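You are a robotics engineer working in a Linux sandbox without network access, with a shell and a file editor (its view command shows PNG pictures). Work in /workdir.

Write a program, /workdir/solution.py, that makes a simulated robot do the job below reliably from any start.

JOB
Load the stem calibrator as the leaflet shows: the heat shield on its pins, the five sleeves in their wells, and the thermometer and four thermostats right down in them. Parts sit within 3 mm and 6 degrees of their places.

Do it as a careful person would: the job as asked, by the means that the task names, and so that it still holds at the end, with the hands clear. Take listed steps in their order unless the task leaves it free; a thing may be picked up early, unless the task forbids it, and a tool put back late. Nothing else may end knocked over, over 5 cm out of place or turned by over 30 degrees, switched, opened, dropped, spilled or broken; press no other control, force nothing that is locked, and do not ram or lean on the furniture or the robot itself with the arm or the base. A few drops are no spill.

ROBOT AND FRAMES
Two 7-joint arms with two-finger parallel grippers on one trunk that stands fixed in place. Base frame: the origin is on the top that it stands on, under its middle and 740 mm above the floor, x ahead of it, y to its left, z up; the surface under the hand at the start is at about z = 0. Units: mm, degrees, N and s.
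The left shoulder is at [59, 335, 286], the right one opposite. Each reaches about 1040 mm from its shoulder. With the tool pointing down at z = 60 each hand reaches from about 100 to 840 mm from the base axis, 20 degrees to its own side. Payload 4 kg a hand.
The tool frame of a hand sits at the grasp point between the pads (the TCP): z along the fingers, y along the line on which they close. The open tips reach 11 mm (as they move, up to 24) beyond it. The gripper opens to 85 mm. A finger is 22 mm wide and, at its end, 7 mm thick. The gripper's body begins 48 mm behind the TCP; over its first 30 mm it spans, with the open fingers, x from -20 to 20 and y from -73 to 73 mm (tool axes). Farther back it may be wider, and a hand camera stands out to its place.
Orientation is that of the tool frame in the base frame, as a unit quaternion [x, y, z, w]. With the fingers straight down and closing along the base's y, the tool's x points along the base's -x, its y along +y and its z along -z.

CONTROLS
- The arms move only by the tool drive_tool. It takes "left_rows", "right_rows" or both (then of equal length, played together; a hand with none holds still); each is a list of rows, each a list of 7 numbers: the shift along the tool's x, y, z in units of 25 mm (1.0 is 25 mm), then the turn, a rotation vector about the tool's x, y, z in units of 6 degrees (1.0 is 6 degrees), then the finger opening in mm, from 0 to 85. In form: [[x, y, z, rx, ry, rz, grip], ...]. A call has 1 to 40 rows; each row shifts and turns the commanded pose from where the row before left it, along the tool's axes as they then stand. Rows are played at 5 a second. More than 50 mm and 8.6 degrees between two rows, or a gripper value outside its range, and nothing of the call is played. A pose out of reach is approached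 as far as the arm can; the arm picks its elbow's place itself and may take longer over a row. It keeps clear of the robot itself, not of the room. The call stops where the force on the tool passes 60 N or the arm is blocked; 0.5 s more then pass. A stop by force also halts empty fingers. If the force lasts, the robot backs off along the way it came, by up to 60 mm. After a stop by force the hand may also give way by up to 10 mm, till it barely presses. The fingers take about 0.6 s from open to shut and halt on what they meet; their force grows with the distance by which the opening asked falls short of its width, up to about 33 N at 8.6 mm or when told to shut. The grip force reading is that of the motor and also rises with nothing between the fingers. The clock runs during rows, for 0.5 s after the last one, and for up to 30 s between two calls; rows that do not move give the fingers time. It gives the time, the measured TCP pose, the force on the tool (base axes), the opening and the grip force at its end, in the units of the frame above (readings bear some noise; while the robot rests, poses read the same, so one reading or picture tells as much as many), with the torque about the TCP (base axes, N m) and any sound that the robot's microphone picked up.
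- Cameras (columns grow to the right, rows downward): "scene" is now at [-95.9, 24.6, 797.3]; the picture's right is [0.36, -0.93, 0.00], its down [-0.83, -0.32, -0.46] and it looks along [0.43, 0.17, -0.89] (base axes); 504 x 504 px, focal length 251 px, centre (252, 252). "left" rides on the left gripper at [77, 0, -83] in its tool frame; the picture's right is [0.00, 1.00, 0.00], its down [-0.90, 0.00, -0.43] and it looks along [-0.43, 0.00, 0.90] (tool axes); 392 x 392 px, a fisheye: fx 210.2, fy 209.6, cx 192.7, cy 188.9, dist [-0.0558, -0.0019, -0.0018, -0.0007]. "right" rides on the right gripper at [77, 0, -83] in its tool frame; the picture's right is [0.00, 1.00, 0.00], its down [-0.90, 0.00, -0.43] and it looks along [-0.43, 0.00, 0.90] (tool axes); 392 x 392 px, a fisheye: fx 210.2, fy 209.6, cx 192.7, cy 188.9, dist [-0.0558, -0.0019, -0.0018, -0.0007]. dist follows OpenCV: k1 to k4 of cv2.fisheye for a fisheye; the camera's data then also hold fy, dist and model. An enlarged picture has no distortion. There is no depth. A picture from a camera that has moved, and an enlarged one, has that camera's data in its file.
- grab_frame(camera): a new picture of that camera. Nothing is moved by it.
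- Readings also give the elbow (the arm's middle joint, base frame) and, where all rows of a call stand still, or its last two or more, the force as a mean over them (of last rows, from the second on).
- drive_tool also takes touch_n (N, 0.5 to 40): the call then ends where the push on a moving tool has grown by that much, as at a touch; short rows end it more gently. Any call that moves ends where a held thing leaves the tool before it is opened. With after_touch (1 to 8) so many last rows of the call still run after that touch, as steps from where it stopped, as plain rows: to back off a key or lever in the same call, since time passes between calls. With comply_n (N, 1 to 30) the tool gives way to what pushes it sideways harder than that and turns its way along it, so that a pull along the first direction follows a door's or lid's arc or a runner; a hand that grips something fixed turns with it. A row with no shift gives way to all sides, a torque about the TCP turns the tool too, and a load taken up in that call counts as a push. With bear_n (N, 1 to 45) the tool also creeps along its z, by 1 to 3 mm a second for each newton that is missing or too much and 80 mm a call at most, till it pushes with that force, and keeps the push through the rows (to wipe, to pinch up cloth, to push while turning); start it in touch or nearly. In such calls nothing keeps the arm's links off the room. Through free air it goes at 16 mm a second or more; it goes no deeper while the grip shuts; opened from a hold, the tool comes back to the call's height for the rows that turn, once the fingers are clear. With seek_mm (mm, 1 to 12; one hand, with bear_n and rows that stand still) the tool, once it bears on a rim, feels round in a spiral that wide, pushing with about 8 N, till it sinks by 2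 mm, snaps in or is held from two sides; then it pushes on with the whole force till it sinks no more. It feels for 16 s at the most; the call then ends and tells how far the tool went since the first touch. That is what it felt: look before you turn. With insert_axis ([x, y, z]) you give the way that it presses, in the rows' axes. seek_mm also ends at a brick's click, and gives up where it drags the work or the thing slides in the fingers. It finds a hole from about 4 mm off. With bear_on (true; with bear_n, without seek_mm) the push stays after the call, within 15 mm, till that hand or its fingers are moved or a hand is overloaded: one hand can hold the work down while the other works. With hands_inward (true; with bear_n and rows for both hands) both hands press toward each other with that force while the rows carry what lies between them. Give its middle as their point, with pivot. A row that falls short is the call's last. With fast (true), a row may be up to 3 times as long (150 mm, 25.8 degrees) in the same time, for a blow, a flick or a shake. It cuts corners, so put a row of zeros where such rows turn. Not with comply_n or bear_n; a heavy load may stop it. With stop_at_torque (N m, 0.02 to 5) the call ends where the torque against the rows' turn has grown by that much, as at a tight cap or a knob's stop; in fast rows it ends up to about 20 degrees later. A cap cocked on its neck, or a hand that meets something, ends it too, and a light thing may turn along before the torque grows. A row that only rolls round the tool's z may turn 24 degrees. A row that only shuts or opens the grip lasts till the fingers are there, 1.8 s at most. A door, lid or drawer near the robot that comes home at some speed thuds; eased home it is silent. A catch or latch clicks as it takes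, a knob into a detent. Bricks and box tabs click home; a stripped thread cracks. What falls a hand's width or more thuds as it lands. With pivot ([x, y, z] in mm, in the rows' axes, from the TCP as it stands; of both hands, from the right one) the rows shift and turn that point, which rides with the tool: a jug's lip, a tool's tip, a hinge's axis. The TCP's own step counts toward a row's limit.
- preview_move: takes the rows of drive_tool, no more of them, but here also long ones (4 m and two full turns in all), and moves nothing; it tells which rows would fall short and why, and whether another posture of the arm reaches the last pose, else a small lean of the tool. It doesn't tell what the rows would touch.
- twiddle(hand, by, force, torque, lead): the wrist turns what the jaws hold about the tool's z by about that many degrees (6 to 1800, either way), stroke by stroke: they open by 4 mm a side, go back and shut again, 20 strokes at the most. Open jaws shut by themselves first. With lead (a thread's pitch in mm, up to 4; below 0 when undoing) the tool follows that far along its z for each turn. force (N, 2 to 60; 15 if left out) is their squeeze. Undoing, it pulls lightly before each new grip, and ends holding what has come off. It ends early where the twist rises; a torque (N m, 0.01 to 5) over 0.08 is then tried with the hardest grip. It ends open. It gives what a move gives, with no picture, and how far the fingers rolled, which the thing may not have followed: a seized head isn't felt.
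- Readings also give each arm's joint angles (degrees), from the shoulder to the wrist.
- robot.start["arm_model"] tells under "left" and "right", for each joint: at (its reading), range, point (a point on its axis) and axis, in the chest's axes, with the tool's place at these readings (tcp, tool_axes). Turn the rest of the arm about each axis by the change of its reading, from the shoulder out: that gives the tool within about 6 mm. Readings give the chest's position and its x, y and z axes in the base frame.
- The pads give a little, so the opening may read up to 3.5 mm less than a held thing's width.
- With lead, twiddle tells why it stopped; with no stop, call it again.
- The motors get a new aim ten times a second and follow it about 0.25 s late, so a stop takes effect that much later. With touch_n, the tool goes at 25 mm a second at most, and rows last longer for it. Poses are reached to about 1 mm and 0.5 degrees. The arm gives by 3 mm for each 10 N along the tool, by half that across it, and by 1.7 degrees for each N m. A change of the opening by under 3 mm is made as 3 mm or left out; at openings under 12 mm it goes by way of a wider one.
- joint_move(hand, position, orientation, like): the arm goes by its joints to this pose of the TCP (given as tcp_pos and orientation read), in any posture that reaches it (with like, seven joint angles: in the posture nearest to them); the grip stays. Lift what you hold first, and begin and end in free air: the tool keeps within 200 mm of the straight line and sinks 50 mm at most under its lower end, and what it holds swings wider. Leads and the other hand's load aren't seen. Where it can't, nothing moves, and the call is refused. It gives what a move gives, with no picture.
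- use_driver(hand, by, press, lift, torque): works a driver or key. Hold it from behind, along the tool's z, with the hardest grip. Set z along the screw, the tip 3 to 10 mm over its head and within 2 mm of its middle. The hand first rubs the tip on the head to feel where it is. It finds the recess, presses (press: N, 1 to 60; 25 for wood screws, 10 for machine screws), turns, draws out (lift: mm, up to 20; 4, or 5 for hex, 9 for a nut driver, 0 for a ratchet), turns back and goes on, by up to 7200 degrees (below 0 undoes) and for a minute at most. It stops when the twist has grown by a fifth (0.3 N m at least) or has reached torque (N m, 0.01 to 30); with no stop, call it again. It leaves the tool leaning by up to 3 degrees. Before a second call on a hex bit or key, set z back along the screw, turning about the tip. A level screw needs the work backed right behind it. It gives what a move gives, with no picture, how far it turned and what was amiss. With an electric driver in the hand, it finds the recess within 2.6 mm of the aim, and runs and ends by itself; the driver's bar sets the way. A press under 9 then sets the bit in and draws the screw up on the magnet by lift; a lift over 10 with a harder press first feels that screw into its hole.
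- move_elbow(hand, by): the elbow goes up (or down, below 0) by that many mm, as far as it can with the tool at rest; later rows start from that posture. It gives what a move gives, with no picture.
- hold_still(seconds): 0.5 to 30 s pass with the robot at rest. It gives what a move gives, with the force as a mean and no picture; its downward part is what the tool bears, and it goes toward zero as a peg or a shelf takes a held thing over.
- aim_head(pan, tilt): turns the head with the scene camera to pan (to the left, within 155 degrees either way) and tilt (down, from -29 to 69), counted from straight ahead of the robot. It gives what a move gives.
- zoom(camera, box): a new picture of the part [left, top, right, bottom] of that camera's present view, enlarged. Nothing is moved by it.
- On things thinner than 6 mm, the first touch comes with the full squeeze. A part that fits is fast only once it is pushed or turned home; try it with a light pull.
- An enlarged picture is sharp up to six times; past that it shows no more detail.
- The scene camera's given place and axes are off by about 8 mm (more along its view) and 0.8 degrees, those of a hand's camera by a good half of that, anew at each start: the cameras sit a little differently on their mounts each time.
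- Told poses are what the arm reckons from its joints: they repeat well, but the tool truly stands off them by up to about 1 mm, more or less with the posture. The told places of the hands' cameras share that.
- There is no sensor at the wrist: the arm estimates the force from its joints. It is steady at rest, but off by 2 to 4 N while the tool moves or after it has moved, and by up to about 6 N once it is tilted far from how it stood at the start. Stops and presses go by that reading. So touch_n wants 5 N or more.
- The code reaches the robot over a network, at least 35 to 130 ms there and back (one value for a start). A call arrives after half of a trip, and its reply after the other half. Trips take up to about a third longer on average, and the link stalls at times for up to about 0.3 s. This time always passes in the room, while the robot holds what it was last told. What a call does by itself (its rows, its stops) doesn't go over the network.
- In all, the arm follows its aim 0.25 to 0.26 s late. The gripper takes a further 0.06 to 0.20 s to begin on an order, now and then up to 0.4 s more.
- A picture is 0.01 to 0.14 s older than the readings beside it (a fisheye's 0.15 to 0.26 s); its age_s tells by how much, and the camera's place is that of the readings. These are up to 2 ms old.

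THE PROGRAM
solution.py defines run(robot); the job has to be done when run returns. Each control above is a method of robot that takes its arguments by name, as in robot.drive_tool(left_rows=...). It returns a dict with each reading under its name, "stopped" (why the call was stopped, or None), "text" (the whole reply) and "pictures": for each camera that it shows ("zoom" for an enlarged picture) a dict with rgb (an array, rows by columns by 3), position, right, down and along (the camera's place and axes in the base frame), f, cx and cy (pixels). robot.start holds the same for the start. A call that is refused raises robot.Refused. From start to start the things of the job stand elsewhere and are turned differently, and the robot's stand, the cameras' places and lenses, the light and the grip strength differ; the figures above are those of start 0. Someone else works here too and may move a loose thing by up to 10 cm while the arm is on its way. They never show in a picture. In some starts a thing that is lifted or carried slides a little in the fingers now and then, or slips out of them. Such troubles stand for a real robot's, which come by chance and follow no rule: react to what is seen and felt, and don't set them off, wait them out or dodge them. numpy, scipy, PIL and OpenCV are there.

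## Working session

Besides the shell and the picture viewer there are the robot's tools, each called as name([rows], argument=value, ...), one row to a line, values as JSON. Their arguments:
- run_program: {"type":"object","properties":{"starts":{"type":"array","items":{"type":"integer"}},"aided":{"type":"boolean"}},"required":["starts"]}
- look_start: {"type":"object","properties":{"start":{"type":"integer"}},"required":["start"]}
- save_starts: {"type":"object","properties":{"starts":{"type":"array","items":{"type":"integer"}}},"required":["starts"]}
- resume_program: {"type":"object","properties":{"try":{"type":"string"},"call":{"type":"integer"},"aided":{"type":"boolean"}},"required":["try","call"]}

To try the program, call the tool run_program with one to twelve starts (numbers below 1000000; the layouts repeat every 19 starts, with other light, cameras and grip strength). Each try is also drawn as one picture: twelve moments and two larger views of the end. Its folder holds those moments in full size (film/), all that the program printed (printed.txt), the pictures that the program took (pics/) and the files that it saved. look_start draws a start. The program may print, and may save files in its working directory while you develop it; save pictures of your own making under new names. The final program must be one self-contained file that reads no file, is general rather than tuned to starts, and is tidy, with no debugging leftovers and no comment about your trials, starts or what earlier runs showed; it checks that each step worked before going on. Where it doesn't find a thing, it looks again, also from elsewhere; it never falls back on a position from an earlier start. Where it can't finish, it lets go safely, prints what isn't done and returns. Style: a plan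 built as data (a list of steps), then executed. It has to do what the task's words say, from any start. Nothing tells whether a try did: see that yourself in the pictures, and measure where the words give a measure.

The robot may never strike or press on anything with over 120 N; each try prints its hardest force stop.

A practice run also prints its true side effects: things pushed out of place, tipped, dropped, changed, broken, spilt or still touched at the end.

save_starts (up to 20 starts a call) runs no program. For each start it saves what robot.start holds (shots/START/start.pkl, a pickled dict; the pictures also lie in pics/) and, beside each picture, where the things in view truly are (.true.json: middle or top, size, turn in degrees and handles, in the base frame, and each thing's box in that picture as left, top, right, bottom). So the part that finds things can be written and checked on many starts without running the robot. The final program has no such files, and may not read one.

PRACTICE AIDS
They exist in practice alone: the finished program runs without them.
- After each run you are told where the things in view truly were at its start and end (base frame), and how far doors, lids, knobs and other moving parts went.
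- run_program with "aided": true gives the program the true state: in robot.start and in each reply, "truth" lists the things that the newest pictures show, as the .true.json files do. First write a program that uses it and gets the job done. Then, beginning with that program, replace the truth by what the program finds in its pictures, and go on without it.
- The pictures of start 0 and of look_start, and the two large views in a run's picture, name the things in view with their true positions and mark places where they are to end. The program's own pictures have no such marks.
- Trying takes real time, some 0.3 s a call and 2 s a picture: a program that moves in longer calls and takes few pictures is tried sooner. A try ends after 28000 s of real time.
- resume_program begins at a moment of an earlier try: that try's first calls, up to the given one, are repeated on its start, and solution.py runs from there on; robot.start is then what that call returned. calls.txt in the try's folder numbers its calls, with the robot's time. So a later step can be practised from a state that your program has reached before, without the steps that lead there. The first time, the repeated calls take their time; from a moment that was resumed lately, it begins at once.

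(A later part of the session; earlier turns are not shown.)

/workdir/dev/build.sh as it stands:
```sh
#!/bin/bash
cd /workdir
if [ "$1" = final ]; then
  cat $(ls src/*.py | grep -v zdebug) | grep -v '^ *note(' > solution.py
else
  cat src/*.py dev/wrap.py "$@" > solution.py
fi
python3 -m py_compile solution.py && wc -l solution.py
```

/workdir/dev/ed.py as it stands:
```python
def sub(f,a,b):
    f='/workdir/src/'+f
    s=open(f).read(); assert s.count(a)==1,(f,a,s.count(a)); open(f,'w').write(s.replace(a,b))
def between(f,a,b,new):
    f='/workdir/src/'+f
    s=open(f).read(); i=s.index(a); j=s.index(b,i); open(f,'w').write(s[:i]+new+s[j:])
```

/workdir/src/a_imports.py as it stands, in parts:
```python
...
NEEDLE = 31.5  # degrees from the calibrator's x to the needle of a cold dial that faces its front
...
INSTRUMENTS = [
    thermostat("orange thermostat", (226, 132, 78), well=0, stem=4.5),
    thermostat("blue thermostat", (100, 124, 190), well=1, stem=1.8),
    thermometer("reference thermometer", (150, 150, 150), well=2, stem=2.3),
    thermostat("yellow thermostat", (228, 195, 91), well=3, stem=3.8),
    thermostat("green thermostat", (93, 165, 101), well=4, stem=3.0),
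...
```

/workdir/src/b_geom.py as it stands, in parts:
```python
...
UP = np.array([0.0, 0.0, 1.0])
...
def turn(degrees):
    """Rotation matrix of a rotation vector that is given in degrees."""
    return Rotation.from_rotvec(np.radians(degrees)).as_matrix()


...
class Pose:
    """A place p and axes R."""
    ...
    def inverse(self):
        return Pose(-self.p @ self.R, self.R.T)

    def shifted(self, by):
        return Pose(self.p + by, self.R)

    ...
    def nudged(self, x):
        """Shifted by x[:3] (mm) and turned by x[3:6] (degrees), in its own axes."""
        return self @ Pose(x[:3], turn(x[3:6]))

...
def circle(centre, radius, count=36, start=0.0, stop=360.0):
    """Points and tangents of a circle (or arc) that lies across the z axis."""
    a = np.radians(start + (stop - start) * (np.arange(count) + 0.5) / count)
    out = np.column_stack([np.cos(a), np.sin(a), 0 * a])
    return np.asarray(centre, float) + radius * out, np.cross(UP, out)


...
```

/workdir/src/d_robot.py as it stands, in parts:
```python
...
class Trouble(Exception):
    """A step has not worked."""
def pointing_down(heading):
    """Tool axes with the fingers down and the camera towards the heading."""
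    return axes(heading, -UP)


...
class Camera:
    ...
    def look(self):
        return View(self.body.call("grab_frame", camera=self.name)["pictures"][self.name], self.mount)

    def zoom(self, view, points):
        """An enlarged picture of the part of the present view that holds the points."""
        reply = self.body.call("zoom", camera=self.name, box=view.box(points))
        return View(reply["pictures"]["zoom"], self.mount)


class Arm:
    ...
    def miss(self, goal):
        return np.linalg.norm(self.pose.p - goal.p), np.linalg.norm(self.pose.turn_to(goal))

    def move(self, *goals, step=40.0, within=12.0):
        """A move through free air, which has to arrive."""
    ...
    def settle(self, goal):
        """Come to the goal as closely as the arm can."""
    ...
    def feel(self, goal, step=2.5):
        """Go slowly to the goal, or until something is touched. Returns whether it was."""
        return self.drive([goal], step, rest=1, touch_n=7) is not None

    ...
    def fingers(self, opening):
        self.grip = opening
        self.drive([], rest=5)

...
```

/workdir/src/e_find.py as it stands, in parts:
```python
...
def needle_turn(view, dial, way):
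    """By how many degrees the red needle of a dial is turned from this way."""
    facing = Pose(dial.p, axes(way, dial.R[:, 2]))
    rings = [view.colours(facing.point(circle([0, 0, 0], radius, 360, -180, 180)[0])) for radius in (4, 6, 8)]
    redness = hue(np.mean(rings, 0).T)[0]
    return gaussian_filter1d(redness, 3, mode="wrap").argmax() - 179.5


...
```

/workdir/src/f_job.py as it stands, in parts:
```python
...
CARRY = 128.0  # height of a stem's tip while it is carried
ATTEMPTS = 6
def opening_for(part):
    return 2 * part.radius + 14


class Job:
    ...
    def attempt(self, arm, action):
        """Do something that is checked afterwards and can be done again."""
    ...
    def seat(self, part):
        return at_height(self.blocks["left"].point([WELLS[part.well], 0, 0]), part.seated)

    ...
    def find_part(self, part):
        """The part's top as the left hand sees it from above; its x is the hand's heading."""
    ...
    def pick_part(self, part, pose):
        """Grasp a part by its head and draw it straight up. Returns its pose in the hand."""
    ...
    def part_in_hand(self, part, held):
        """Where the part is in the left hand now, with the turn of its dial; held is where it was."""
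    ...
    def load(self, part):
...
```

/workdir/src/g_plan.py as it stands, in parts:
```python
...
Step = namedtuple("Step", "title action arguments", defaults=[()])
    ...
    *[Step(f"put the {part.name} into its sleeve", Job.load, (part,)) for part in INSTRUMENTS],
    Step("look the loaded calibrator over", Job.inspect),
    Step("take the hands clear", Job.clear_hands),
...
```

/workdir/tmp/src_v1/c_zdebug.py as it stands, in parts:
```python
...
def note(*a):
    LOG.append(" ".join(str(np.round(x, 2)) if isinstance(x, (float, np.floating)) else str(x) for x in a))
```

```bash
cd /workdir && cat src/f_job.py
```

```text
# ---------------------------------------------------------------- the job

HEAD_AIMS = [(15, 62), (-30, 55), (60, 55), (15, 40)]
# Views of the wells that calibrate a hand's camera: turn of the hand, place of the wells from the TCP.
CALIBRATION_VIEWS = [(0, (-20, 0, 130)), (45, (20, 0, 100)), (0, (20, 40, 100)),
                     (0, (20, -40, 100)), (-45, (20, 0, 100))]
SHIELD_WIDTH = 2 * SHIELD_HALF[1]
SHIELD_OPENING = SHIELD_WIDTH + 8
# Grasps of the shield: the hand's lean across it, and the place along it.
LEANS = (0, 4, -4, 7, -7, 10, -10, 13, -13)
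GRASP_PLACES = (0, 30, -30, 60, -60, 90, -90, 120, -120)
CARRY = 128.0  # height of a stem's tip while it is carried
ATTEMPTS = 6


def opening_for(part):
    return 2 * part.radius + 14


class Job:
    def __init__(self, robot):
        self.body = Body(robot)
        self.head = Camera(self.body, "scene")
        self.left, self.right = Arm(self.body, "left"), Arm(self.body, "right")
        self.block = None  # the calibrator, as last measured
        self.blocks = {}   # the calibrator as each arm reckons it
        self.shield = None  # where the shield was last seen or put
        self.places = {}   # the same for the top of each part
        self.racks = {}    # the middle of the rack in which each part stood

    @property
    def heading(self):
        """The way along the wells that leads away from the robot."""
        way = self.block.R[:, 0]
        return way if way @ self.block.p > 0 else -way

    def floor(self, points):
        """The height of the bench or the calibrator under each point."""
        over = (np.abs(self.block.local(points)[..., :2]) < BLOCK_HALF + 2).all(-1)
        return np.where(over, TOP, 0.0)

    def clear_hands(self):
        for arm in (self.right, self.left):
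            arm.park()

    # ---- the calibrator

    def overviews(self):
        """Wide pictures from the head, each with the point of the bench in its middle."""
        for pan, tilt in HEAD_AIMS:
            self.body.call("aim_head", pan=pan, tilt=tilt)
            view = self.head.look()
            middle = view.towards(view.pose.point([0, 0, 1]), 0.0)
            yield self.head.zoom(view, circle(middle, 420)[0]), middle

    def find_calibrator(self):
        for view, middle in self.overviews():
            row = find_row(Map(view, at_height(middle, TOP), 450, 1.5), pale, 0.7)
            if row:
                self.block = Pose(view.towards(row.p, TOP), row.R)
                self.shield = spot_shield(view, at_height(middle, 15), 450)
                return
        raise Trouble("the calibrator is not to be seen")

    def calibrate(self, side):
        """Measure the calibrator with one hand's camera, and that camera's place on the hand."""
        arm = getattr(self, side)
        self.clear_hands()
        views = [arm.look_at(self.block.p, turn([0, 0, angle]) @ self.heading, offset)
                 for angle, offset in CALIBRATION_VIEWS]
        for view in views:
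            row = find_row(Map(view, self.block.p, 170, 1.0), pale, 0.4)
            if row:
                mount = np.array([0, 0, (TOP - row.p[2]) / view.told.R[2, 2], 0, 0, 0])
                block, mount, quality = fit_calibrator(views, row.shifted(mount[2] * view.told.R[:, 2]), mount)
                note("calibrate", side, block.p, block.R[:, 0], mount, quality, (TOP - row.p[2]) / view.told.R[2, 2])
                if quality > 0.6:
                    break
        else:
            raise Trouble(f"the {side} camera does not make out the wells")
        if not self.blocks:
            self.head.mount[:3] = (block.p - self.block.p) @ self.head.look().told.R
        arm.camera.mount = mount
        self.block = self.blocks[side] = right_way_round([view.remounted(mount) for view in views], block, pale)

    # ---- the shield

    def shield_seat(self):
        return self.blocks["right"].shifted(SHIELD_THICKNESS * UP)

    def shield_guesses(self):
        if self.shield:
            yield self.shield.p
        self.clear_hands()
        for view, middle in self.overviews():
            for height in (15, TOP + 15):
                shield = spot_shield(view, at_height(middle, height), 450)
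                if shield:
                    yield shield.p

    def find_shield(self):
        """The shield's pose, from two pictures of the right hand."""
        arm = self.right
        for guess in self.shield_guesses():
            for _ in range(3):
                first = arm.look_at(guess, self.heading, (30, 40, 140))
                rough = spot_shield(first, guess, 280)
                if not rough:
                    break
                second = arm.look_at(rough.p, self.heading, (20, -30, 110))
                shield = fit_shield([first, second], rough)
                if shield:
                    self.shield = right_way_round([first, second], shield, ochre)
                    return self.shield
                guess = rough.p
        raise Trouble("the shield is not to be seen")

    def shield_route(self, lying):
        """The shield's way from where it lies to above its pins; it rises beside the calibrator."""
        seat = self.shield_seat()
        over = seat.shifted(45 * UP)
        if lying.p[2] > TOP:
            return [lying.at_height(max(over.p[2], lying.p[2] + 20)), over]
        aside = 115 * np.sign(seat.local(lying.p)[1]) * seat.R[:, 1] + 40 * self.heading
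        parallel = seat if seat.R[:, 0] @ lying.R[:, 0] > 0 else about_turn(seat)
        beside = parallel.shifted(aside).at_height(lying.p[2] + 35)
        onward = (beside.p - lying.p) * [1, 1, 0]
        free = lying.shifted(onward * 25 / max(np.linalg.norm(onward), 25) + 35 * UP)
        return [lying.shifted(12 * UP), free, beside, beside.at_height(over.p[2]), over]

    def shield_grasps(self, shield):
        """Ways in to grasps across the shield that keep the hand off everything else, best first."""
        arm = self.right
        along = shield.R[:, 0] * np.sign(shield.R[:, 0] @ self.heading)
        tips = fingertips(SHIELD_WIDTH) + fingertips(SHIELD_OPENING)
        options = [(lean, u) for lean in LEANS for u in GRASP_PLACES]
        tried = set()
        for lean, u in sorted(options, key=lambda option: 12 * abs(option[0]) + abs(option[1])):
            R = axes(along, -shield.R[:, 2]) @ turn([lean, 0, 0])
            depth = SHIELD_THICKNESS - 1.5 + SHIELD_HALF[1] * abs(np.sin(np.radians(lean)))
            grasp = Pose(shield.point([u, 0, -depth]) - R[:, 2] * finger_reach(SHIELD_WIDTH), R)
            rise = max(0.0, (self.floor(grasp.point(tips)) + 1 - grasp.point(tips)[:, 2]).max())
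            grasp = grasp.shifted(rise * UP)
            wide = grasp.point(knuckles(SHIELD_OPENING))
            if u in tried or rise > 3.5 or (wide[:, 2] < self.floor(wide) + 2).any():
                continue
            near = grasp.nudged([0, 0, -14, 0, 0, 0])
            way_in = near.shifted(56 * UP), near, grasp
            way_on = [pose @ shield.inverse() @ grasp for pose in self.shield_route(shield)]
            if arm.reaches(*arm.route(near.at_height(CLEAR + 25)), *way_in, *way_on):
                note("shield grasp", lean, u, rise)
                tried.add(u)
                yield way_in

    def pick_shield(self, shield):
        """Grasp the shield, coming from above the calibrator. Returns its pose in the hand."""
        arm = self.right
        hub = Pose(at_height(self.block.p + 60 * self.heading, CLEAR + 25), pointing_down(self.heading))
        arm.move(hub)
        for above, near, grasp in self.shield_grasps(shield):
            arm.grip = SHIELD_OPENING
            arm.travel(above)
            now = fit_shield([arm.camera.look()], shield, hand=above)
            if not now or np.linalg.norm(now.p - shield.p) > 2.5:
                raise Trouble("the shield is not where it was")
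            if not arm.feel(near, step=5.0):
                arm.settle(near)
                arm.feel(grasp)
            note("shield down", arm.pose.p - grasp.p)
            if arm.miss(grasp)[0] < 2.5 and arm.grasp(SHIELD_WIDTH):
                return arm.pose.inverse() @ shield
            arm.fingers(SHIELD_OPENING)
            arm.move(near, above, step=15.0)
            arm.travel(hub)
        raise Trouble("the shield cannot be grasped")

    def shield_in_hand(self, held):
        """Where the shield is in the right hand now; held is where it was."""
        arm = self.right
        arm.check_hold(SHIELD_WIDTH, "shield")
        view, expected = arm.camera.look(), arm.pose @ held
        shield = fit_shield([view], expected, hand=arm.pose) or spot_shield(view, expected.p, 200)
        if not shield:
            raise Trouble("the shield is not seen in the hand")
        note("held", held.local((arm.pose.inverse() @ shield).p), held.turn_to(arm.pose.inverse() @ shield))
        return arm.pose.inverse() @ shield

    def place_shield(self, held):
        """Carry the shield over the calibrator and lower it onto the pins."""
        arm, seat = self.right, self.shield_seat()
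        for pose in self.shield_route(arm.pose @ held):
            arm.move(pose @ held.inverse(), step=15.0)
            held = self.shield_in_hand(held)
        for _ in range(4):
            arm.settle(seat.shifted((PIN_HEIGHT + 8) * UP) @ held.inverse())
            held = self.shield_in_hand(held)
            arm.settle(seat.shifted((PIN_HEIGHT + 4) * UP) @ held.inverse())
            arm.feel(arm.aim.shifted(-(PIN_HEIGHT + 8) * UP), step=2.0)
            note("shield placed", seat.local((arm.pose @ held).p), arm.reading("wrist_force"))
            if (arm.pose @ held).p[2] - seat.p[2] < PIN_HEIGHT - 4.5:
                arm.fingers(SHIELD_OPENING + 4)
                self.shield = seat
                return
            arm.move(arm.aim.shifted(15 * UP), step=10.0)
            held = self.shield_in_hand(held)
        raise Trouble("the shield does not go onto its pins")

    def fit_heat_shield(self):
        self.left.park()
        for attempts_left in range(ATTEMPTS, -1, -1):
            shield, seat = self.find_shield(), self.shield_seat()
            note("shield at", shield.p, seat.local(shield.p), seat.turn_to(shield))
            if np.linalg.norm(shield.p - seat.p) < 2 and (np.abs(seat.turn_to(shield)) < (5.5, 1.5, 1.5)).all():
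                return
            if attempts_left:
                self.attempt(self.right, lambda: self.place_shield(self.pick_shield(shield)))
        raise Trouble("the shield is not on its pins")

    def attempt(self, arm, action):
        """Do something that is checked afterwards and can be done again."""
        try:
            action()
        except Trouble as trouble:
            print("will look again:", trouble)
            note("TROUBLE", trouble, arm.pose.p)
            arm.let_go()

    # ---- finding sleeves and instruments

    def seat(self, part):
        return at_height(self.blocks["left"].point([WELLS[part.well], 0, 0]), part.seated)

    def close_views(self):
        """Close pictures from the head, beyond the calibrator's ends first, each with its middle."""
        self.clear_hands()
        spots = [(u, v, 0) for v in (0, 250, -250) for u in (290, -290, 0)]
        for pan, tilt in HEAD_AIMS[:2]:
            self.body.call("aim_head", pan=pan, tilt=tilt)
            view = self.head.look()
            for middle in self.block.point(spots):
                yield self.head.zoom(view, circle(middle, 150)[0]), middle

    def find_rack(self, parts):
        """Find with the head where most of these parts stand."""
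        for view, middle in self.close_views():
            heads = {part: spot_heads(view, part, at_height(middle, part.racked), 160) for part in parts}
            found = {part: places[0] for part, places in heads.items() if places}
            if len(found) > len(parts) / 2:
                note("rack", len(found))
                self.places.update(found)
                self.racks.update(dict.fromkeys(parts, np.mean(list(found.values()), 0)))
                return
        raise Trouble("the rack is not to be seen")

    def heading_for(self, part, place):
        """The hand's heading, along the wells if it can be, with which it gets to a part, or None."""
        for angle in (0, -20, 20, -45, 45, -70):
            heading = turn([0, 0, angle]) @ self.heading
            grasp = Pose(place + part.hold * UP, pointing_down(heading))
            if self.left.reaches(grasp.at_height(CLEAR + 20), grasp):
                return heading
        return None

    def part_guesses(self, part):
        """Where the part's top may be: as last known, in its rack, in its well or anywhere."""
        arm = self.left
        if part in self.places:
            yield self.places[part]
        rack = at_height(self.racks[part], part.racked)
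        for angle in (0, -45):
            view = arm.look_at(rack, turn([0, 0, angle]) @ self.heading, (0, 0, 130))
            yield from spot_heads(arm.camera.zoom(view, circle(rack, 110)[0]), part, rack, 110)
        yield self.seat(part)
        for view, middle in self.close_views():
            for height in (part.racked, part.seated):
                yield from spot_heads(view, part, at_height(middle, height), 160)

    def find_part(self, part):
        """The part's top as the left hand sees it from above; its x is the hand's heading."""
        arm = self.left
        arm.grip = opening_for(part)
        for guess in self.part_guesses(part):
            if self.floor(guess) == TOP:
                guess = self.seat(part)
            heading = self.heading_for(part, guess)
            if heading is None:
                continue
            view = arm.camera.zoom(arm.look_at(guess, heading, (0, 0, 55)), circle(guess, 45)[0])
            for head in spot_heads(view, part, guess, 35):
                pose, quality = fit_part(view, part, Pose(head, axes(heading, UP)),
                                         [2, 2, 0.1, 0.1, 0.1], (1.5, 0.8), whole=False)
                note("standing", part.name, pose.p - guess, quality)
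                if quality > 0.3:
                    self.places[part] = pose.p
                    return pose
            note("NOT SEEN", part.name, guess)
        raise Trouble(f"the {part.name} is not seen standing within reach")

    # ---- loading them

    def pick_part(self, part, pose):
        """Grasp a part by its head and draw it straight up. Returns its pose in the hand."""
        arm = self.left
        grasp = Pose(pose.p + part.hold * UP, pointing_down(pose.R[:, 0]))
        arm.settle(grasp.shifted(22 * UP))
        arm.feel(grasp, step=5.0)
        if arm.miss(grasp)[0] > 2.5 or not arm.grasp(2 * part.radius):
            raise Trouble(f"the {part.name} cannot be grasped")
        held = arm.pose.inverse() @ pose
        arm.move(arm.aim.shifted((CARRY + part.length - pose.p[2]) * UP), step=12.0)
        return held

    def part_in_hand(self, part, held):
        """Where the part is in the left hand now, with the turn of its dial; held is where it was."""
        arm = self.left
        arm.check_hold(2 * part.radius, part.name)
        expected = arm.pose @ held
        outline = np.vstack([circle([0, 0, 0], part.radius + 12)[0], circle([0, 0, -part.length], 25)[0]])
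        view = arm.camera.zoom(arm.camera.look(), expected.point(outline))

        def fit(drop, tilt):
            guess = expected.nudged([0, 0, -drop, 0, tilt, 0])
            return fit_part(view, part, guess, [3, 1, 3, 1, 5], (3, 2, 1.2, 0.8, 0.6), whole=True)

        pose, quality = fit(0, 0)
        note("in hand", part.name, expected.local(pose.p), expected.turn_to(pose), quality)
        if quality < 0.65:
            pose, quality = max((fit(drop, tilt) for drop in (0, 4, 8, -4) for tilt in (0, 6, -6, 12, -12)),
                                key=lambda result: result[1])
            note("IN HAND AGAIN", part.name, expected.local(pose.p), expected.turn_to(pose), quality)
        if part in INSTRUMENTS:
            twist = needle_turn(view, pose, self.block.R @ turn([0, 0, NEEDLE])[:, 0])
            note("twist", twist)
            pose = pose.nudged([0, 0, 0, 0, 0, np.clip(twist, -25, 25)])
        return arm.pose.inverse() @ pose

    def lower_part(self, part, held, height):
        """Lower the held part by feel. Returns whether its top has come down to this height."""
        arm = self.left

        def gap():
            return (arm.pose @ held).p[2] - height

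        for _ in range(3):
            arm.feel(arm.aim.shifted(-(gap() + 6) * UP))
            arm.check_hold(2 * part.radius, part.name)
            note("down", gap(), arm.reading("wrist_force"))
            if gap() < 2.5:
                return True
            arm.seek()
            note("SOUGHT", gap(), arm.body.readings["text"][:300])
        return gap() < 2.5

    def put_part(self, part, held, place, mouth):
        """Put the held part into a hole, so that its top is at the place. Returns whether it went in."""
        arm = self.left
        goal = Pose(place, axes(arm.aim.R[:, 0], UP))
        for _ in range(3):
            arm.travel(goal.at_height(CARRY + part.length) @ held.inverse(), step=25.0)
            held = self.part_in_hand(part, held)
            arm.settle(goal.at_height(mouth + part.length + 3) @ held.inverse())
            if self.lower_part(part, held, place[2]):
                arm.fingers(opening_for(part))
                self.places[part] = place
                return True
        return False

    def move_part(self, part, pose):
        """Take the part to its well, or back to the rack if it will not go in."""
        held = self.pick_part(part, pose)
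        mouth = TOP + SHIELD_THICKNESS if part in SLEEVES else SLEEVES[part.well].seated
        if not self.put_part(part, held, self.seat(part), mouth):
            self.put_part(part, held, pose.p, RACK_TOP)
            raise Trouble(f"the {part.name} does not go in")

    def load(self, part):
        for attempts_left in range(ATTEMPTS, -1, -1):
            pose = self.find_part(part)
            if np.linalg.norm(pose.p - self.seat(part)) < 2.5:
                return
            if attempts_left:
                self.attempt(self.left, lambda: self.move_part(part, pose))
        raise Trouble(f"the {part.name} is not in its well")

    def inspect(self):
        """Look the loaded row over from the head, and see to any instrument that does not show there."""
        self.clear_hands()
        self.body.call("aim_head", pan=HEAD_AIMS[0][0], tilt=HEAD_AIMS[0][1])
        view = self.head.zoom(self.head.look(), circle(self.block.p, 170)[0])
        for part in INSTRUMENTS:
            heads = spot_heads(view, part, self.seat(part), 35)
            note("inspect", part.name, [head - self.seat(part) for head in heads])
            if not any(np.linalg.norm(head - self.seat(part)) < 8 for head in heads):
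                self.load(part)
```

```bash
cd /workdir && cat src/e_find.py
```

```text
# ---------------------------------------------------------------- finding things

def dark(rgb):
    return -rgb.mean(-1)


def warm(rgb):
    return rgb[..., 0] - 0.7 * rgb[..., 2]


def pale(rgb):
    return np.log(rgb[..., 2] + 12)


def ochre(rgb):
    return np.log((rgb[..., 0] + 12) / (rgb[..., 2] + 12))


def find_row(top, feature, least):
    """The pose of five holes in a row, as in the calibrator and the shield, or None."""
    image = feature(top.rgb)
    score = (top.ring_mean(image, 11, 17) - top.ring_mean(image, -1, 6)) * top.seen
    bearings = circle([0, 0, 0], 1, 180, -45, 135)[0]
    ways = np.vstack([bearings * scale for scale in np.linspace(0.9, 1.1, 11)])
    best = None
    for middle, _ in top.peaks(score, 20, 40):
        holes = top.values(score, middle + ways[:, None] * WELLS[:, None])
        quality = np.sort(holes, 1)[:, :3].mean(1)
        if quality.max() > least:
            least, way = quality.max(), ways[quality.argmax()]
            eye = top.view.pose.p
            best = Pose(eye + (middle - eye) / np.linalg.norm(way), axes(way, UP))
    return best


def about_turn(pose):
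    return pose @ Pose([0, 0, 0], turn([0, 0, 180]))


def spot_contrast(views, pose, feature):
    """How much the places of the pins differ from what lies round them."""
    def contrast(view, pin):
        middle, around = (pose.point(circle(pin, radius, 12)[0]) for radius in (1.2, 6.5))
        if not view.inside(view.pose.local(around)).all():
            return 0.0
        return abs(np.median(feature(view.colours(around))) - feature(view.colours(middle)).mean())

    return np.mean([contrast(view, pin) for view in views for pin in PINS])


def right_way_round(views, pose, feature):
    return max(pose, about_turn(pose), key=lambda way: spot_contrast(views, way, feature))


def fit_calibrator(views, guess, mount):
    """The calibrator's pose and the camera's true place on the hand, from views of the bare wells."""
    def model(x, view):
        wells = join([circle([u, 0, 0], WELL_RADIUS + x[9]) for u in WELLS])
        return seen_from(view.told.nudged(mount + x[:6]), placed(x), wells)

    def placed(x):
        return guess.nudged([x[6], x[7], 0, 0, 0, x[8]])

    x, misses = fit_edges(views, model, [5, 5, 8, 0.5, 0.5, 0.5, 10, 10, 2, 0.5], (9, 7, 4, 2, 1.2, 1.2), dark)
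    return placed(x), mount + x[:6], (misses < 0.5).mean()


def shield_edges():
    length, width = SHIELD_HALF
    corners = [(-length, -width, 0), (length, -width, 0), (length, width, 0), (-length, width, 0)]
    holes = [circle([u, 0, 0], 9.1) for u in WELLS] + [circle(pin, 3.1, 12) for pin in PINS]
    return join([(points, -tangents) for points, tangents in holes]
                + [segment(corners[i - 1], corners[i], 50 if i % 2 else 12) for i in range(4)])


def fit_shield(views, guess, hand=None):
    """The pose of the shield's top face, or None if a view does not bear it out.

    With the pose of a hand that is close over it, only the stretch that this hand sees counts.
    """
    edges = shield_edges()
    if hand:
        shown = np.abs(hand.local(guess.point(edges[0]))[:, 0] - 30) < 95
        edges = edges[0][shown], edges[1][shown]

    def fit(spread, reaches):
        x, misses = fit_edges(views, lambda x, view: seen_from(view.pose, guess.nudged(x), edges),
                              spread, reaches, warm)
        note("   fit_shield", x, (misses < 0.6).mean(1))
        return guess.nudged(x), (misses < 0.6).mean(1).min()

    close, close_quality = fit([2, 2, 2, 1.5, 1.5, 1.5], (2.5, 1.8, 1.2, 1.2))
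    wide, wide_quality = fit([8, 8, 8, 10, 5, 5], (8, 5, 3, 2, 1.2, 1.2))
    if max(close_quality, wide_quality) < 0.4:
        return None
    return wide if wide_quality > close_quality + 0.03 else close


def spot_shield(view, near, half):
    """The shield in one picture, at about the height of the point near."""
    row = find_row(Map(view, near, half, 1.5), ochre, 0.15)
    return row and right_way_round([view], fit_shield([view], row) or row, ochre)


def family(part):
    return SLEEVES if part in SLEEVES else INSTRUMENTS


def hue(colour):
    red, green, blue = np.log(np.asarray(colour, float) + 12)
    return np.array([red - green, blue - green])


def unlike(part, rgb, white):
    """How unlike the part's colour a seen one is; glare may wash a colour out."""
    own, seen = hue(part.colour), hue(rgb) - hue(white)
    strength = np.clip(seen @ own / (own @ own + 1e-9), 0.5, 1.6)
    shade = abs(np.log((max(rgb) + 12) / (max(part.colour) + 12))) if part in SLEEVES else 0.0
    return np.hypot(np.linalg.norm(seen - strength * own), 0.3 * shade)


def spot_heads(view, part, near, half):
    """The middles of the upright heads that look like this part's, best first."""
    top = Map(view, near, half, 0.5)
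    score = np.prod([np.maximum(top.roundness(radius), 0) for radius in part.rings], 0) ** (1 / len(part.rings))
    means = [top.ring_mean(top.rgb, *radii) for radii in (part.band, (3, 11), (2.5, 4.5))]
    heads = []
    for point, quality in top.peaks(score, 10, 30):
        band, dial, middle = (top.values(mean, point) for mean in means)
        if part in SLEEVES:
            shaped, white = quality > 0.5, np.ones(3)
        else:
            plain_dial = np.linalg.norm(hue(dial)) < 0.35 and middle.mean() > 0.9 * dial.mean()
            shaped, white = quality > 0.6 and plain_dial, dial
        doubt = unlike(part, band, white) - min(unlike(other, band, white) for other in family(part) if other != part)
        if shaped and doubt < 0.05:
            heads.append((doubt - quality, point.copy()))
    return [point for _, point in sorted(heads, key=lambda head: head[0])]


def needle_turn(view, dial, way):
    """By how many degrees the red needle of a dial is turned from this way."""
    facing = Pose(dial.p, axes(way, dial.R[:, 2]))
    rings = [view.colours(facing.point(circle([0, 0, 0], radius, 360, -180, 180)[0])) for radius in (4, 6, 8)]
    redness = hue(np.mean(rings, 0).T)[0]
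    return gaussian_filter1d(redness, 3, mode="wrap").argmax() - 179.5


def part_edges(part, eye, whole):
    """The edges of a part that show from the eye, which is given in the part's axes."""
    curves = [circle([0, 0, 0], radius, 36 if radius > 8 else 18) for radius in part.rings if radius > 2]
    if whole:
        bearing, distance = np.degrees(np.arctan2(eye[1], eye[0])), np.hypot(eye[0], eye[1])
        curves.append(circle([0, 0, -part.head], part.radius, 16, bearing - 50, bearing + 50))
        hidden = part.head + 4 + part.radius * (eye[2] + part.head) / (distance - part.radius)
        for side in (1, -1):
            flank = turn([0, 0, bearing + side * np.degrees(np.arccos(part.stem / distance))])[:, 0] * part.stem
            curves.append(segment(flank - hidden * UP, flank - (part.length - 3) * UP, 14))
        curves.append(circle([0, 0, 1 - part.length], part.stem, 16, bearing - 70, bearing + 70))
    return join(curves)


def fit_part(view, part, guess, spread, reaches, whole):
    """A part's pose from its top face or from all of it, and the share of its edges that are seen."""
    def model(x, view):
        pose = guess.nudged([*x, 0])
        return seen_from(view.pose, pose, part_edges(part, pose.local(view.pose.p), whole))

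    x, misses = fit_edges([view], model, spread, reaches)
    return guess.nudged([*x, 0]), (misses < 0.4).mean()
```

```bash
cd /workdir && grep -v '^standing\|^in hand\|^down\|^twist' runs/027_start102/log.txt | head -70; cat runs/027_start102/printed.txt; cat dev/stats.py; cat dev/wrap.py; cat dev/ed.py
```

```text
   fit_shield [ 2.18 -0.38 -1.57  0.18  1.39 -0.34] [0.77]
   fit_shield [  4.14  -0.82  -8.52 -11.14  -0.09  -0.24] [0.96]
calibrate left [261.09  91.64  72.  ] [0.71 0.71 0.  ] [ 1.49  2.2  -8.68 -0.11  0.23  0.54] 0.97 -9.88
calibrate right [261.74  92.05  72.  ] [0.7  0.71 0.  ] [ 1.01  1.83 -5.84  0.19  0.23 -0.08] 0.92 -4.81
   fit_shield [ 0.76 -0.19  3.38 -1.72 -0.52 -0.55] [0.85]
   fit_shield [  0.74   0.04   2.98 -10.39  -0.43  -0.63] [0.93]
   fit_shield [-0.62 -0.01  0.67 -0.52 -0.23  0.02] [0.81 0.93]
   fit_shield [-0.63 -0.01  0.68 -0.59 -0.23  0.01] [0.81 0.93]
shield at [131.68 165.68  14.59] [-39.15 144.24 -65.41] [-10.93  -0.39  -3.38]
shield grasp 0 0 0.0
   fit_shield [-0.1   0.   -0.35  0.    0.27  0.1 ] [0.99]
   fit_shield [-0.11 -0.   -0.36  0.11  0.28  0.1 ] [0.99]
shield down [-0.33  0.81  4.57]
shield grasp 0 30 0.0
   fit_shield [-0.18 -0.7   0.07 -0.02 -0.06 -0.83] [0.01]
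   fit_shield [-5.43 -4.63 -2.3  -1.23  1.81  0.78] [0.03]
TROUBLE the shield is not where it was [149.8 189.7  98. ]
   fit_shield [ 0.22 -0.09  2.4  -0.08  0.15 -0.73] [0.83]
   fit_shield [ 0.23 -0.09  2.53 -0.37  0.12 -0.73] [0.83]
   fit_shield [-0.15 -0.05  0.57 -0.32  0.03 -0.01] [0.82 0.94]
   fit_shield [-0.15 -0.05  0.59 -0.47  0.03 -0.01] [0.82 0.94]
shield at [144.6  244.85   8.06] [ 26.2  190.75 -71.94] [-0.39  0.2  -3.54]
shield grasp 0 30 0.0
TROUBLE the right arm does not reach [167. 265.  92.] [167.1 265.8 124. ]
   fit_shield [ 1.72 -0.76  4.58 -0.21  0.27 -0.73] [0.95]
   fit_shield [ 1.75 -0.76  4.76 -0.28  0.22 -0.73] [0.95]
   fit_shield [-0.29  0.22  0.11 -0.05 -0.14 -0.01] [0.95 0.94]
   fit_shield [-0.29  0.23  0.11 -0.1  -0.15 -0.01] [0.94 0.94]
shield at [144.89 244.46   8.06] [ 26.13 190.27 -71.94] [-0.26  0.13 -3.54]
shield grasp 0 30 0.0
   fit_shield [-0.03  0.06  0.45 -0.05  0.17  0.01] [1.]
   fit_shield [-0.03  0.07  0.49 -0.2   0.2   0.01] [1.]
shield down [-0.25 -1.01 -0.39]
   fit_shield [-0.14 -0.98  0.6  -0.27 -0.04 -0.05] [0.99]
   fit_shield [-0.14 -0.98  0.62 -0.39 -0.03 -0.04] [0.99]
held [-0.14 -0.98  0.6 ] [-0.27 -0.04 -0.05]
   fit_shield [ 0.3  -0.1  -0.05 -0.1   0.06  0.  ] [1.]
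   fit_shield [ 0.3  -0.1  -0.04 -0.16  0.07  0.  ] [1.]
held [ 0.3  -0.1  -0.05] [-0.1   0.06  0.  ]
TROUBLE the right arm was stopped: stopped in row 5 (right hand): the held thing left the tool; the commanded pose is now the measured one [228.2 222.4  56.7]
   fit_shield [ 0.68  0.43  5.38 -1.94 -0.36 -0.89] [0.78]
   fit_shield [  0.74   0.67   4.75 -12.43   0.29  -0.97] [0.88]
   fit_shield [ 0.06 -0.13 -0.04  0.01  0.07  0.01] [0.87 0.84]
   fit_shield [ 0.06 -0.13 -0.04  0.03  0.07  0.01] [0.87 0.84]
shield at [183.11 221.9   12.8 ] [ 36.98 147.23 -67.2 ] [-12.41   0.67  -3.75]
shield grasp 4 0 0.99
   fit_shield [ 0.31 -0.4   0.78 -0.22 -0.2  -0.09] [1.]
   fit_shield [ 0.33 -0.4   0.85 -0.54 -0.21 -0.09] [1.]
shield down [-1.1   0.3  -0.81]
   fit_shield [ 0.26  0.24  0.6   0.49 -0.26  0.03] [1.]
   fit_shield [ 0.25  0.23  0.61  0.8  -0.26  0.03] [1.]
held [0.26 0.24 0.6 ] [ 0.49 -0.26  0.03]
   fit_shield [-0.15  0.18  0.56  0.23  0.05 -0.04] [1.]
   fit_shield [-0.15  0.16  0.55  0.4   0.05 -0.03] [1.]
held [-0.15  0.18  0.56] [ 0.23  0.05 -0.04]
   fit_shield [ 0.34 -0.04 -0.01  0.22  0.03 -0.02] [1.]
   fit_shield [ 0.33 -0.05 -0.02  0.38  0.02 -0.02] [1.]
held [ 0.34 -0.04 -0.01] [ 0.22  0.03 -0.02]
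   fit_shield [-0.38 -0.11 -5.42  1.58 -0.04 -0.07] [0.99]
   fit_shield [-0.38 -0.23 -5.46  3.38  0.02 -0.07] [0.99]
held [-0.38 -0.11 -5.42] [ 1.58 -0.04 -0.07]
   fit_shield [-0.47 -0.15 -0.08  0.65 -0.03  0.01] [0.85]
   fit_shield [-0.5  -0.2  -0.08  2.09 -0.07  0.02] [0.86]
held [-0.47 -0.15 -0.08] [ 0.65 -0.03  0.01]
   fit_shield [ 0.38  0.18  0.18  0.49 -0.12  0.02] [0.95]
   fit_shield [ 0.39  0.15  0.19  1.27 -0.14  0.02] [0.95]
held [0.38 0.18 0.18] [ 0.49 -0.12  0.02]
shield placed [0.44 0.01 0.52] [-1.5, 0.6, 0.5]
   fit_shield [-0.17  0.   -0.33  0.57  0.42 -0.34] [0.81]
   fit_shield [-0.18 -0.05 -0.32  1.54  0.43 -0.36] [0.81]
will look again: the shield is not where it was
will look again: the right arm does not reach [167. 265.  92.]
will look again: the right arm was stopped: stopped in row 5 (right hand): the held thing left the tool; the commanded pose is now the measured one
The calibrator is loaded.
import glob,re,sys,numpy as np
np.set_printoptions(suppress=True,precision=2,linewidth=200)
L=[l for f in glob.glob(sys.argv[1]+'/log.txt') for l in open(f)]
def vec(l,i): return np.array(re.findall(r'\[([^\]]*)\]',l)[i].replace(',',' ').split(),float)
def last(l): return float(l.split()[-1])
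pc=lambda a: np.percentile(a,[0,5,50,95,100],axis=0).T
c=[l for l in L if l.startswith('calibrate')]; print('calib q',pc([float(l.split()[-2]) for l in c]))
print('standing q',pc([last(l) for l in L if l.startswith('standing')]))
h=[l for l in L if l.startswith('in hand')]; print('hand q',pc([last(l) for l in h])); print('hand shift',pc([vec(l,0) for l in h]));print('hand turn',pc([vec(l,1) for l in h]))
print('down',pc([float(l.split()[1]) for l in L if l.startswith('down')]))
s=[L[i+1] for i,l in enumerate(L[:-1]) if l.startswith('down') and L[i+1].startswith('standing')]; print('seated off',pc([np.linalg.norm(vec(l,0)) for l in s]))
a=[l for l in L if l.startswith('shield at') and np.linalg.norm(vec(l,1))<6]; print('shield seated',pc([vec(l,1) for l in a]),pc([vec(l,2) for l in a]),sep='\n')
print('held',pc([vec(l,0) for l in L if l.startswith('held')]),pc([vec(l,1) for l in L if l.startswith('held')]),sep='\n')
i=[l for l in L if l.startswith('inspect')]; print('inspect none',sum('array' not in l for l in i),len(i),pc([np.linalg.norm(np.array(re.search(r'array\(\[([^\]]*)',l).group(1).split(','),float)) for l in i if 'array' in l]))


_run = run
def run(robot):
    try:
        _run(robot)
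    finally:
        open("log.txt", "w").write("\n".join(LOG) + "\n")
def sub(f,a,b):
    f='/workdir/src/'+f
    s=open(f).read(); assert s.count(a)==1,(f,a,s.count(a)); open(f,'w').write(s.replace(a,b))
def between(f,a,b,new):
    f='/workdir/src/'+f
    s=open(f).read(); i=s.index(a); j=s.index(b,i); open(f,'w').write(s[:i]+new+s[j:])
```

```bash
cd /workdir && sed -n 1,90p runs/027_start102/calls.txt | cut -c1-220; ls runs/027_start102; ls runs | tail -30
```

```text
1 3.0 s drive_tool
2 12.9 s joint_move
3 15.5 s drive_tool
4 25.3 s joint_move
5 26.5 s aim_head
6 26.6 s grab_frame
7 26.8 s zoom
8 31.6 s drive_tool
9 31.7 s grab_frame
10 34.4 s drive_tool
11 34.5 s grab_frame
12 37.1 s drive_tool
13 37.3 s grab_frame
14 39.3 s drive_tool
15 39.5 s grab_frame
16 42.1 s drive_tool
17 42.2 s grab_frame
18 42.6 s grab_frame
19 47.4 s drive_tool
20 49.2 s joint_move
21 53.7 s drive_tool
22 53.8 s grab_frame
23 56.5 s drive_tool
24 56.6 s grab_frame
25 59.2 s drive_tool
26 59.4 s grab_frame
27 61.2 s drive_tool
28 61.4 s grab_frame
29 64.0 s drive_tool
30 64.2 s grab_frame
31 67.0 s drive_tool
32 67.1 s grab_frame
33 69.1 s drive_tool
34 69.2 s grab_frame
35 71.3 s drive_tool
36 71.5 s preview_move
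37 74.5 s drive_tool
38 74.6 s grab_frame
39 77.9 s drive_tool
40 79.1 s drive_tool
41 80.4 s drive_tool
42 81.7 s drive_tool
43 83.8 s drive_tool
44 85.4 s drive_tool
45 87.5 s drive_tool
46 90.1 s drive_tool
47 90.2 s preview_move
48 92.8 s drive_tool
49 93.0 s grab_frame
50 94.7 s drive_tool
51 96.7 s drive_tool
52 96.8 s grab_frame
53 98.8 s drive_tool
54 98.9 s grab_frame
55 101.0 s drive_tool
56 101.2 s preview_move
57 101.3 s preview_move
58 103.5 s drive_tool
59 105.2 s drive_tool
60 106.3 s drive_tool
61 106.4 s grab_frame
62 108.3 s drive_tool
63 108.5 s grab_frame
64 110.5 s drive_tool
65 110.7 s preview_move
66 110.8 s preview_move
67 113.7 s drive_tool
68 113.8 s grab_frame
69 117.0 s drive_tool
70 118.3 s drive_tool
71 120.3 s drive_tool
72 122.4 s drive_tool
73 123.6 s drive_tool
74 123.7 s grab_frame
75 125.4 s drive_tool
76 125.5 s grab_frame
77 126.9 s drive_tool
78 128.6 s drive_tool
79 130.4 s drive_tool
80 130.6 s grab_frame
81 132.5 s drive_tool
82 132.7 s grab_frame
83 134.6 s drive_tool
84 134.7 s preview_move
85 134.9 s preview_move
86 135.0 s preview_move
87 135.1 s preview_move
88 138.1 s drive_tool
89 138.3 s grab_frame
90 141.5 s drive_tool
calls.txt
film
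film.png
log.txt
pics
printed.txt
solution.py
024_start25
024_start26
024_start27
024_start30
024_start31
024_start32
024_start33
024_start35
024_start38
024_start39
025_start1
025_start15
025_start17
025_start18
025_start9
026_start15
026_start18
026_start9
027_start100
027_start101
027_start102
027_start103
027_start104
027_start105
027_start106
027_start107
027_start108
027_start109
027_start110
027_start111
```

```bash
cd /workdir && for s in 103 104 108; do echo == $s; grep -A100 'standing orange' runs/027_start$s/log.txt | grep -v fit_shield | cut -c1-150; cat runs/027_start$s/printed.txt; done
```

```text
== 103
standing orange thermostat [-1.96 -4.13 -0.  ] 0.92
in hand orange thermostat [0.14 0.32 0.3 ] [ 0.15  0.41 -0.  ] 0.79
twist 0.5
down -0.1 [-2.0, -2.9, 1.5]
standing orange thermostat [-0.18  0.18  0.  ] 0.97
standing blue thermostat [-2.1  -3.66 -0.  ] 0.99
in hand blue thermostat [0.47 0.38 0.47] [ 0.12 -0.06 -0.  ] 0.95
twist 0.5
down 0.47 [-0.4, -0.5, 0.9]
standing blue thermostat [-0.89 -0.62  0.  ] 0.96
standing reference thermometer [-1.61 -3.66 -0.  ] 0.78
in hand reference thermometer [-0.57 -0.49  0.68] [ 0.2  -0.39  0.  ] 0.8
twist -0.5
down 0.48 [-1.5, -1.8, 1.7]
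standing reference thermometer [-0.01 -0.39 -0.  ] 0.69
standing yellow thermostat [-2.79 -4.01 -0.  ] 0.96
in hand yellow thermostat [ 0.12  0.61 -0.12] [-0.    0.11 -0.  ] 0.91
twist 0.5
down -0.12 [-0.2, -1.5, 0.3]
standing yellow thermostat [ 0.26  0.26 -0.  ] 1.0
standing green thermostat [-1.07 -4.11 -0.  ] 0.96
in hand green thermostat [-0.26 -0.16  0.25] [0.1  0.22 0.  ] 0.92
twist 0.5
down -0.05 [1.4, -3.8, 0.6]
standing green thermostat [ 0.07  0.24 -0.  ] 0.94
inspect orange thermostat [array([-3. ,  0.5,  0. ])]
inspect blue thermostat [array([-3.,  0.,  0.])]
inspect reference thermometer [array([-1. ,  0.5,  0. ])]
inspect yellow thermostat [array([0. , 2.5, 0. ])]
inspect green thermostat [array([0., 3., 0.])]
The calibrator is loaded.
== 104
standing orange thermostat [ 4.02 -0.5  -0.  ] 0.97
in hand orange thermostat [-0.23 -0.99  0.03] [-0.11  0.18  0.  ] 0.8
twist 0.5
down -0.17 [0.2, 1.2, 0.4]
standing orange thermostat [ 0.18 -0.48 -0.  ] 0.96
standing blue thermostat [ 4.   -1.22 -0.  ] 1.0
in hand blue thermostat [-0.02 -0.06  0.18] [ 0.05 -0.51  0.  ] 0.92
twist -0.5
down 0.08 [-0.5, 3.0, -0.6]
standing blue thermostat [-0.4  -0.71 -0.  ] 0.94
standing reference thermometer [ 5.47 -0.52 -0.  ] 0.78
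in hand reference thermometer [-0.97  1.05 -0.5 ] [-0.05 -0.23  0.  ] 0.93
twist 2.5
down -0.7 [-0.1, 0.2, 0.9]
standing reference thermometer [ 0.55  0.03 -0.  ] 0.86
standing yellow thermostat [ 4.66 -1.15 -0.  ] 0.97
in hand yellow thermostat [-0.36  0.12  0.04] [-0.04 -0.06  0.  ] 0.95
twist 0.5
down -0.27 [-0.8, 1.7, 0.5]
standing yellow thermostat [ 0.45  0.41 -0.  ] 0.96
standing green thermostat [ 3.63 -0.86 -0.  ] 0.97
in hand green thermostat [-0.22 -0.41 -0.43] [-0.26 -0.04  0.  ] 0.95
twist 0.5
down -0.83 [-1.2, 1.6, 0.6]
standing green thermostat [-0.04  0.2  -0.  ] 0.99
inspect orange thermostat [array([0.5, 1. , 0. ])]
inspect blue thermostat [array([-0.5,  0.5,  0. ])]
inspect reference thermometer [array([-0.5,  1. ,  0. ])]
inspect yellow thermostat [array([-1. ,  1.5,  0. ])]
inspect green thermostat [array([-2. ,  1.5,  0. ])]
will look again: the left arm was stopped: stopped in row 5 (left hand): the held thing left the tool; the commanded pose is now the measured one
The calibrator is loaded.
== 108
standing orange thermostat [-0.07 -2.11 -0.  ] 0.97
in hand orange thermostat [ 0.21 -1.89  0.07] [1.05 0.32 0.  ] 0.86
twist -0.5
down 0.0 [0.5, -1.7, 1.3]
standing orange thermostat [-0.34 -0.03 -0.  ] 0.96
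standing blue thermostat [-0.77 -1.73  0.  ] 0.99
in hand blue thermostat [ 0.18 -1.05  0.58] [ 0.94 -0.16 -0.  ] 0.95
twist -0.5
down 0.59 [-1.5, 0.1, 1.2]
standing blue thermostat [-0.08 -0.88  0.  ] 0.97
standing reference thermometer [-0.23 -1.89 -0.  ] 0.92
in hand reference thermometer [-0.31 -0.45 -0.69] [0.28 0.03 0.  ] 0.93
twist 0.5
down -0.89 [-0.6, -0.4, 1.4]
standing reference thermometer [ 0.34  0.42 -0.  ] 0.69
standing yellow thermostat [-0.89 -1.83 -0.  ] 0.99
TROUBLE the left arm was stopped: stopped in row 5 (left hand): the held thing left the tool; the commanded pose is now the measured one [ 16.8 -98.3 
standing yellow thermostat [ 0.68 -0.35 -0.  ] 1.0
in hand yellow thermostat [-0.01 -0.71  0.31] [ 0.56  0.41 -0.  ] 0.97
twist 0.5
down 0.21 [-1.5, -0.8, 1.1]
standing yellow thermostat [ 0.22  0.03 -0.  ] 0.96
standing green thermostat [-0.08 -1.17 -0.  ] 0.97
in hand green thermostat [-0.06 -1.08  0.3 ] [0.36 0.24 0.  ] 0.94
twist -0.5
down -0.2 [-1.1, -0.7, 1.3]
standing green thermostat [ 0.26  0.16 -0.  ] 0.99
inspect orange thermostat [array([-0.5, -1.5,  0. ])]
inspect blue thermostat [array([-0.5, -2. ,  0. ])]
inspect reference thermometer [array([ 0. , -0.5,  0. ])]
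inspect yellow thermostat [array([0., 0., 0.])]
inspect green thermostat [array([0. , 0.5, 0. ])]
will look again: the left arm was stopped: stopped in row 5 (left hand): the held thing left the tool; the commanded pose is now the measured one
will look again: the left arm was stopped: stopped in row 5 (left hand): the held thing left the tool; the commanded pose is now the measured one
The calibrator is loaded.
```

```bash
cd /workdir && cp -r src src_backup_027 && python3 - <<'EOF'
exec(open('dev/ed.py').read())
sub('f_job.py','ATTEMPTS = 6','ATTEMPTS = 8')
between('f_job.py','    def pick_part(self, part, pose):','    def part_in_hand(', '''    def grasp_part(self, part, pose):
        """Grasp a part by its head. Returns its pose in the hand."""
        arm = self.left
        grasp = Pose(pose.p + part.hold * UP, pointing_down(pose.R[:, 0]))
        arm.settle(grasp.shifted(22 * UP))
        arm.feel(grasp, step=5.0)
        if arm.miss(grasp)[0] > 2.5 or not arm.grasp(2 * part.radius):
            raise Trouble(f"the {part.name} cannot be grasped")
        return arm.pose.inverse() @ pose

    def dial_twist(self, view, pose):
        """By how many degrees an instrument's dial is turned away from the calibrator's front."""
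        return np.clip(needle_turn(view, pose, self.block.R @ turn([0, 0, NEEDLE])[:, 0]), -25, 25)

''')
sub('f_job.py','''            twist = needle_turn(view, pose, self.block.R @ turn([0, 0, NEEDLE])[:, 0])
            note("twist", twist)
            pose = pose.nudged([0, 0, 0, 0, 0, np.clip(twist, -25, 25)])
''','''            note("twist", self.dial_twist(view, pose))
            pose = pose.nudged([0, 0, 0, 0, 0, self.dial_twist(view, pose)])
''')
sub('f_job.py','''        held = self.pick_part(part, pose)
        mouth''','''        arm = self.left
        held = self.grasp_part(part, pose)
        arm.move(arm.aim.shifted((CARRY + part.length - pose.p[2]) * UP), step=12.0)
        mouth''')
sub('f_job.py','''    def inspect(self):''','''    def turn_part(self, part, pose, angle):
        """Turn a part about its stem where it stands."""
        arm = self.left
        self.grasp_part(part, pose)
        arm.move(Pose(arm.aim.p, turn(angle * UP) @ arm.aim.R))
        arm.fingers(opening_for(part))

    def face_dial(self, part):
        """Turn a seated instrument back if its dial no longer faces the front."""
        camera = self.left.camera
        for _ in range(3):
            pose = self.load(part)
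            twist = self.dial_twist(camera.zoom(camera.look(), circle(pose.p, 25)[0]), pose)
            note("SEATED TWIST", part.name, twist)
            if abs(twist) < 3:
                return
            self.attempt(self.left, lambda: self.turn_part(part, pose, -twist))
        self.load(part)

    def inspect(self):''')
sub('f_job.py','''    def load(self, part):
        for attempts_left in range(ATTEMPTS, -1, -1):
            pose = self.find_part(part)
            if np.linalg.norm(pose.p - self.seat(part)) < 2.5:
                return
''','''    def load(self, part):
        """See to it that the part is in its well. Returns its pose there."""
        for attempts_left in range(ATTEMPTS, -1, -1):
            pose = self.find_part(part)
            if np.linalg.norm(pose.p - self.seat(part)) < 2.5:
                return pose
''')
sub('g_plan.py','''    Step("look the loaded''','''    *[Step(f"have the dial of the {part.name} face the front", Job.face_dial, (part,)) for part in INSTRUMENTS],
    Step("look the loaded''')
EOF
dev/build.sh
```

```text
1143 solution.py
```

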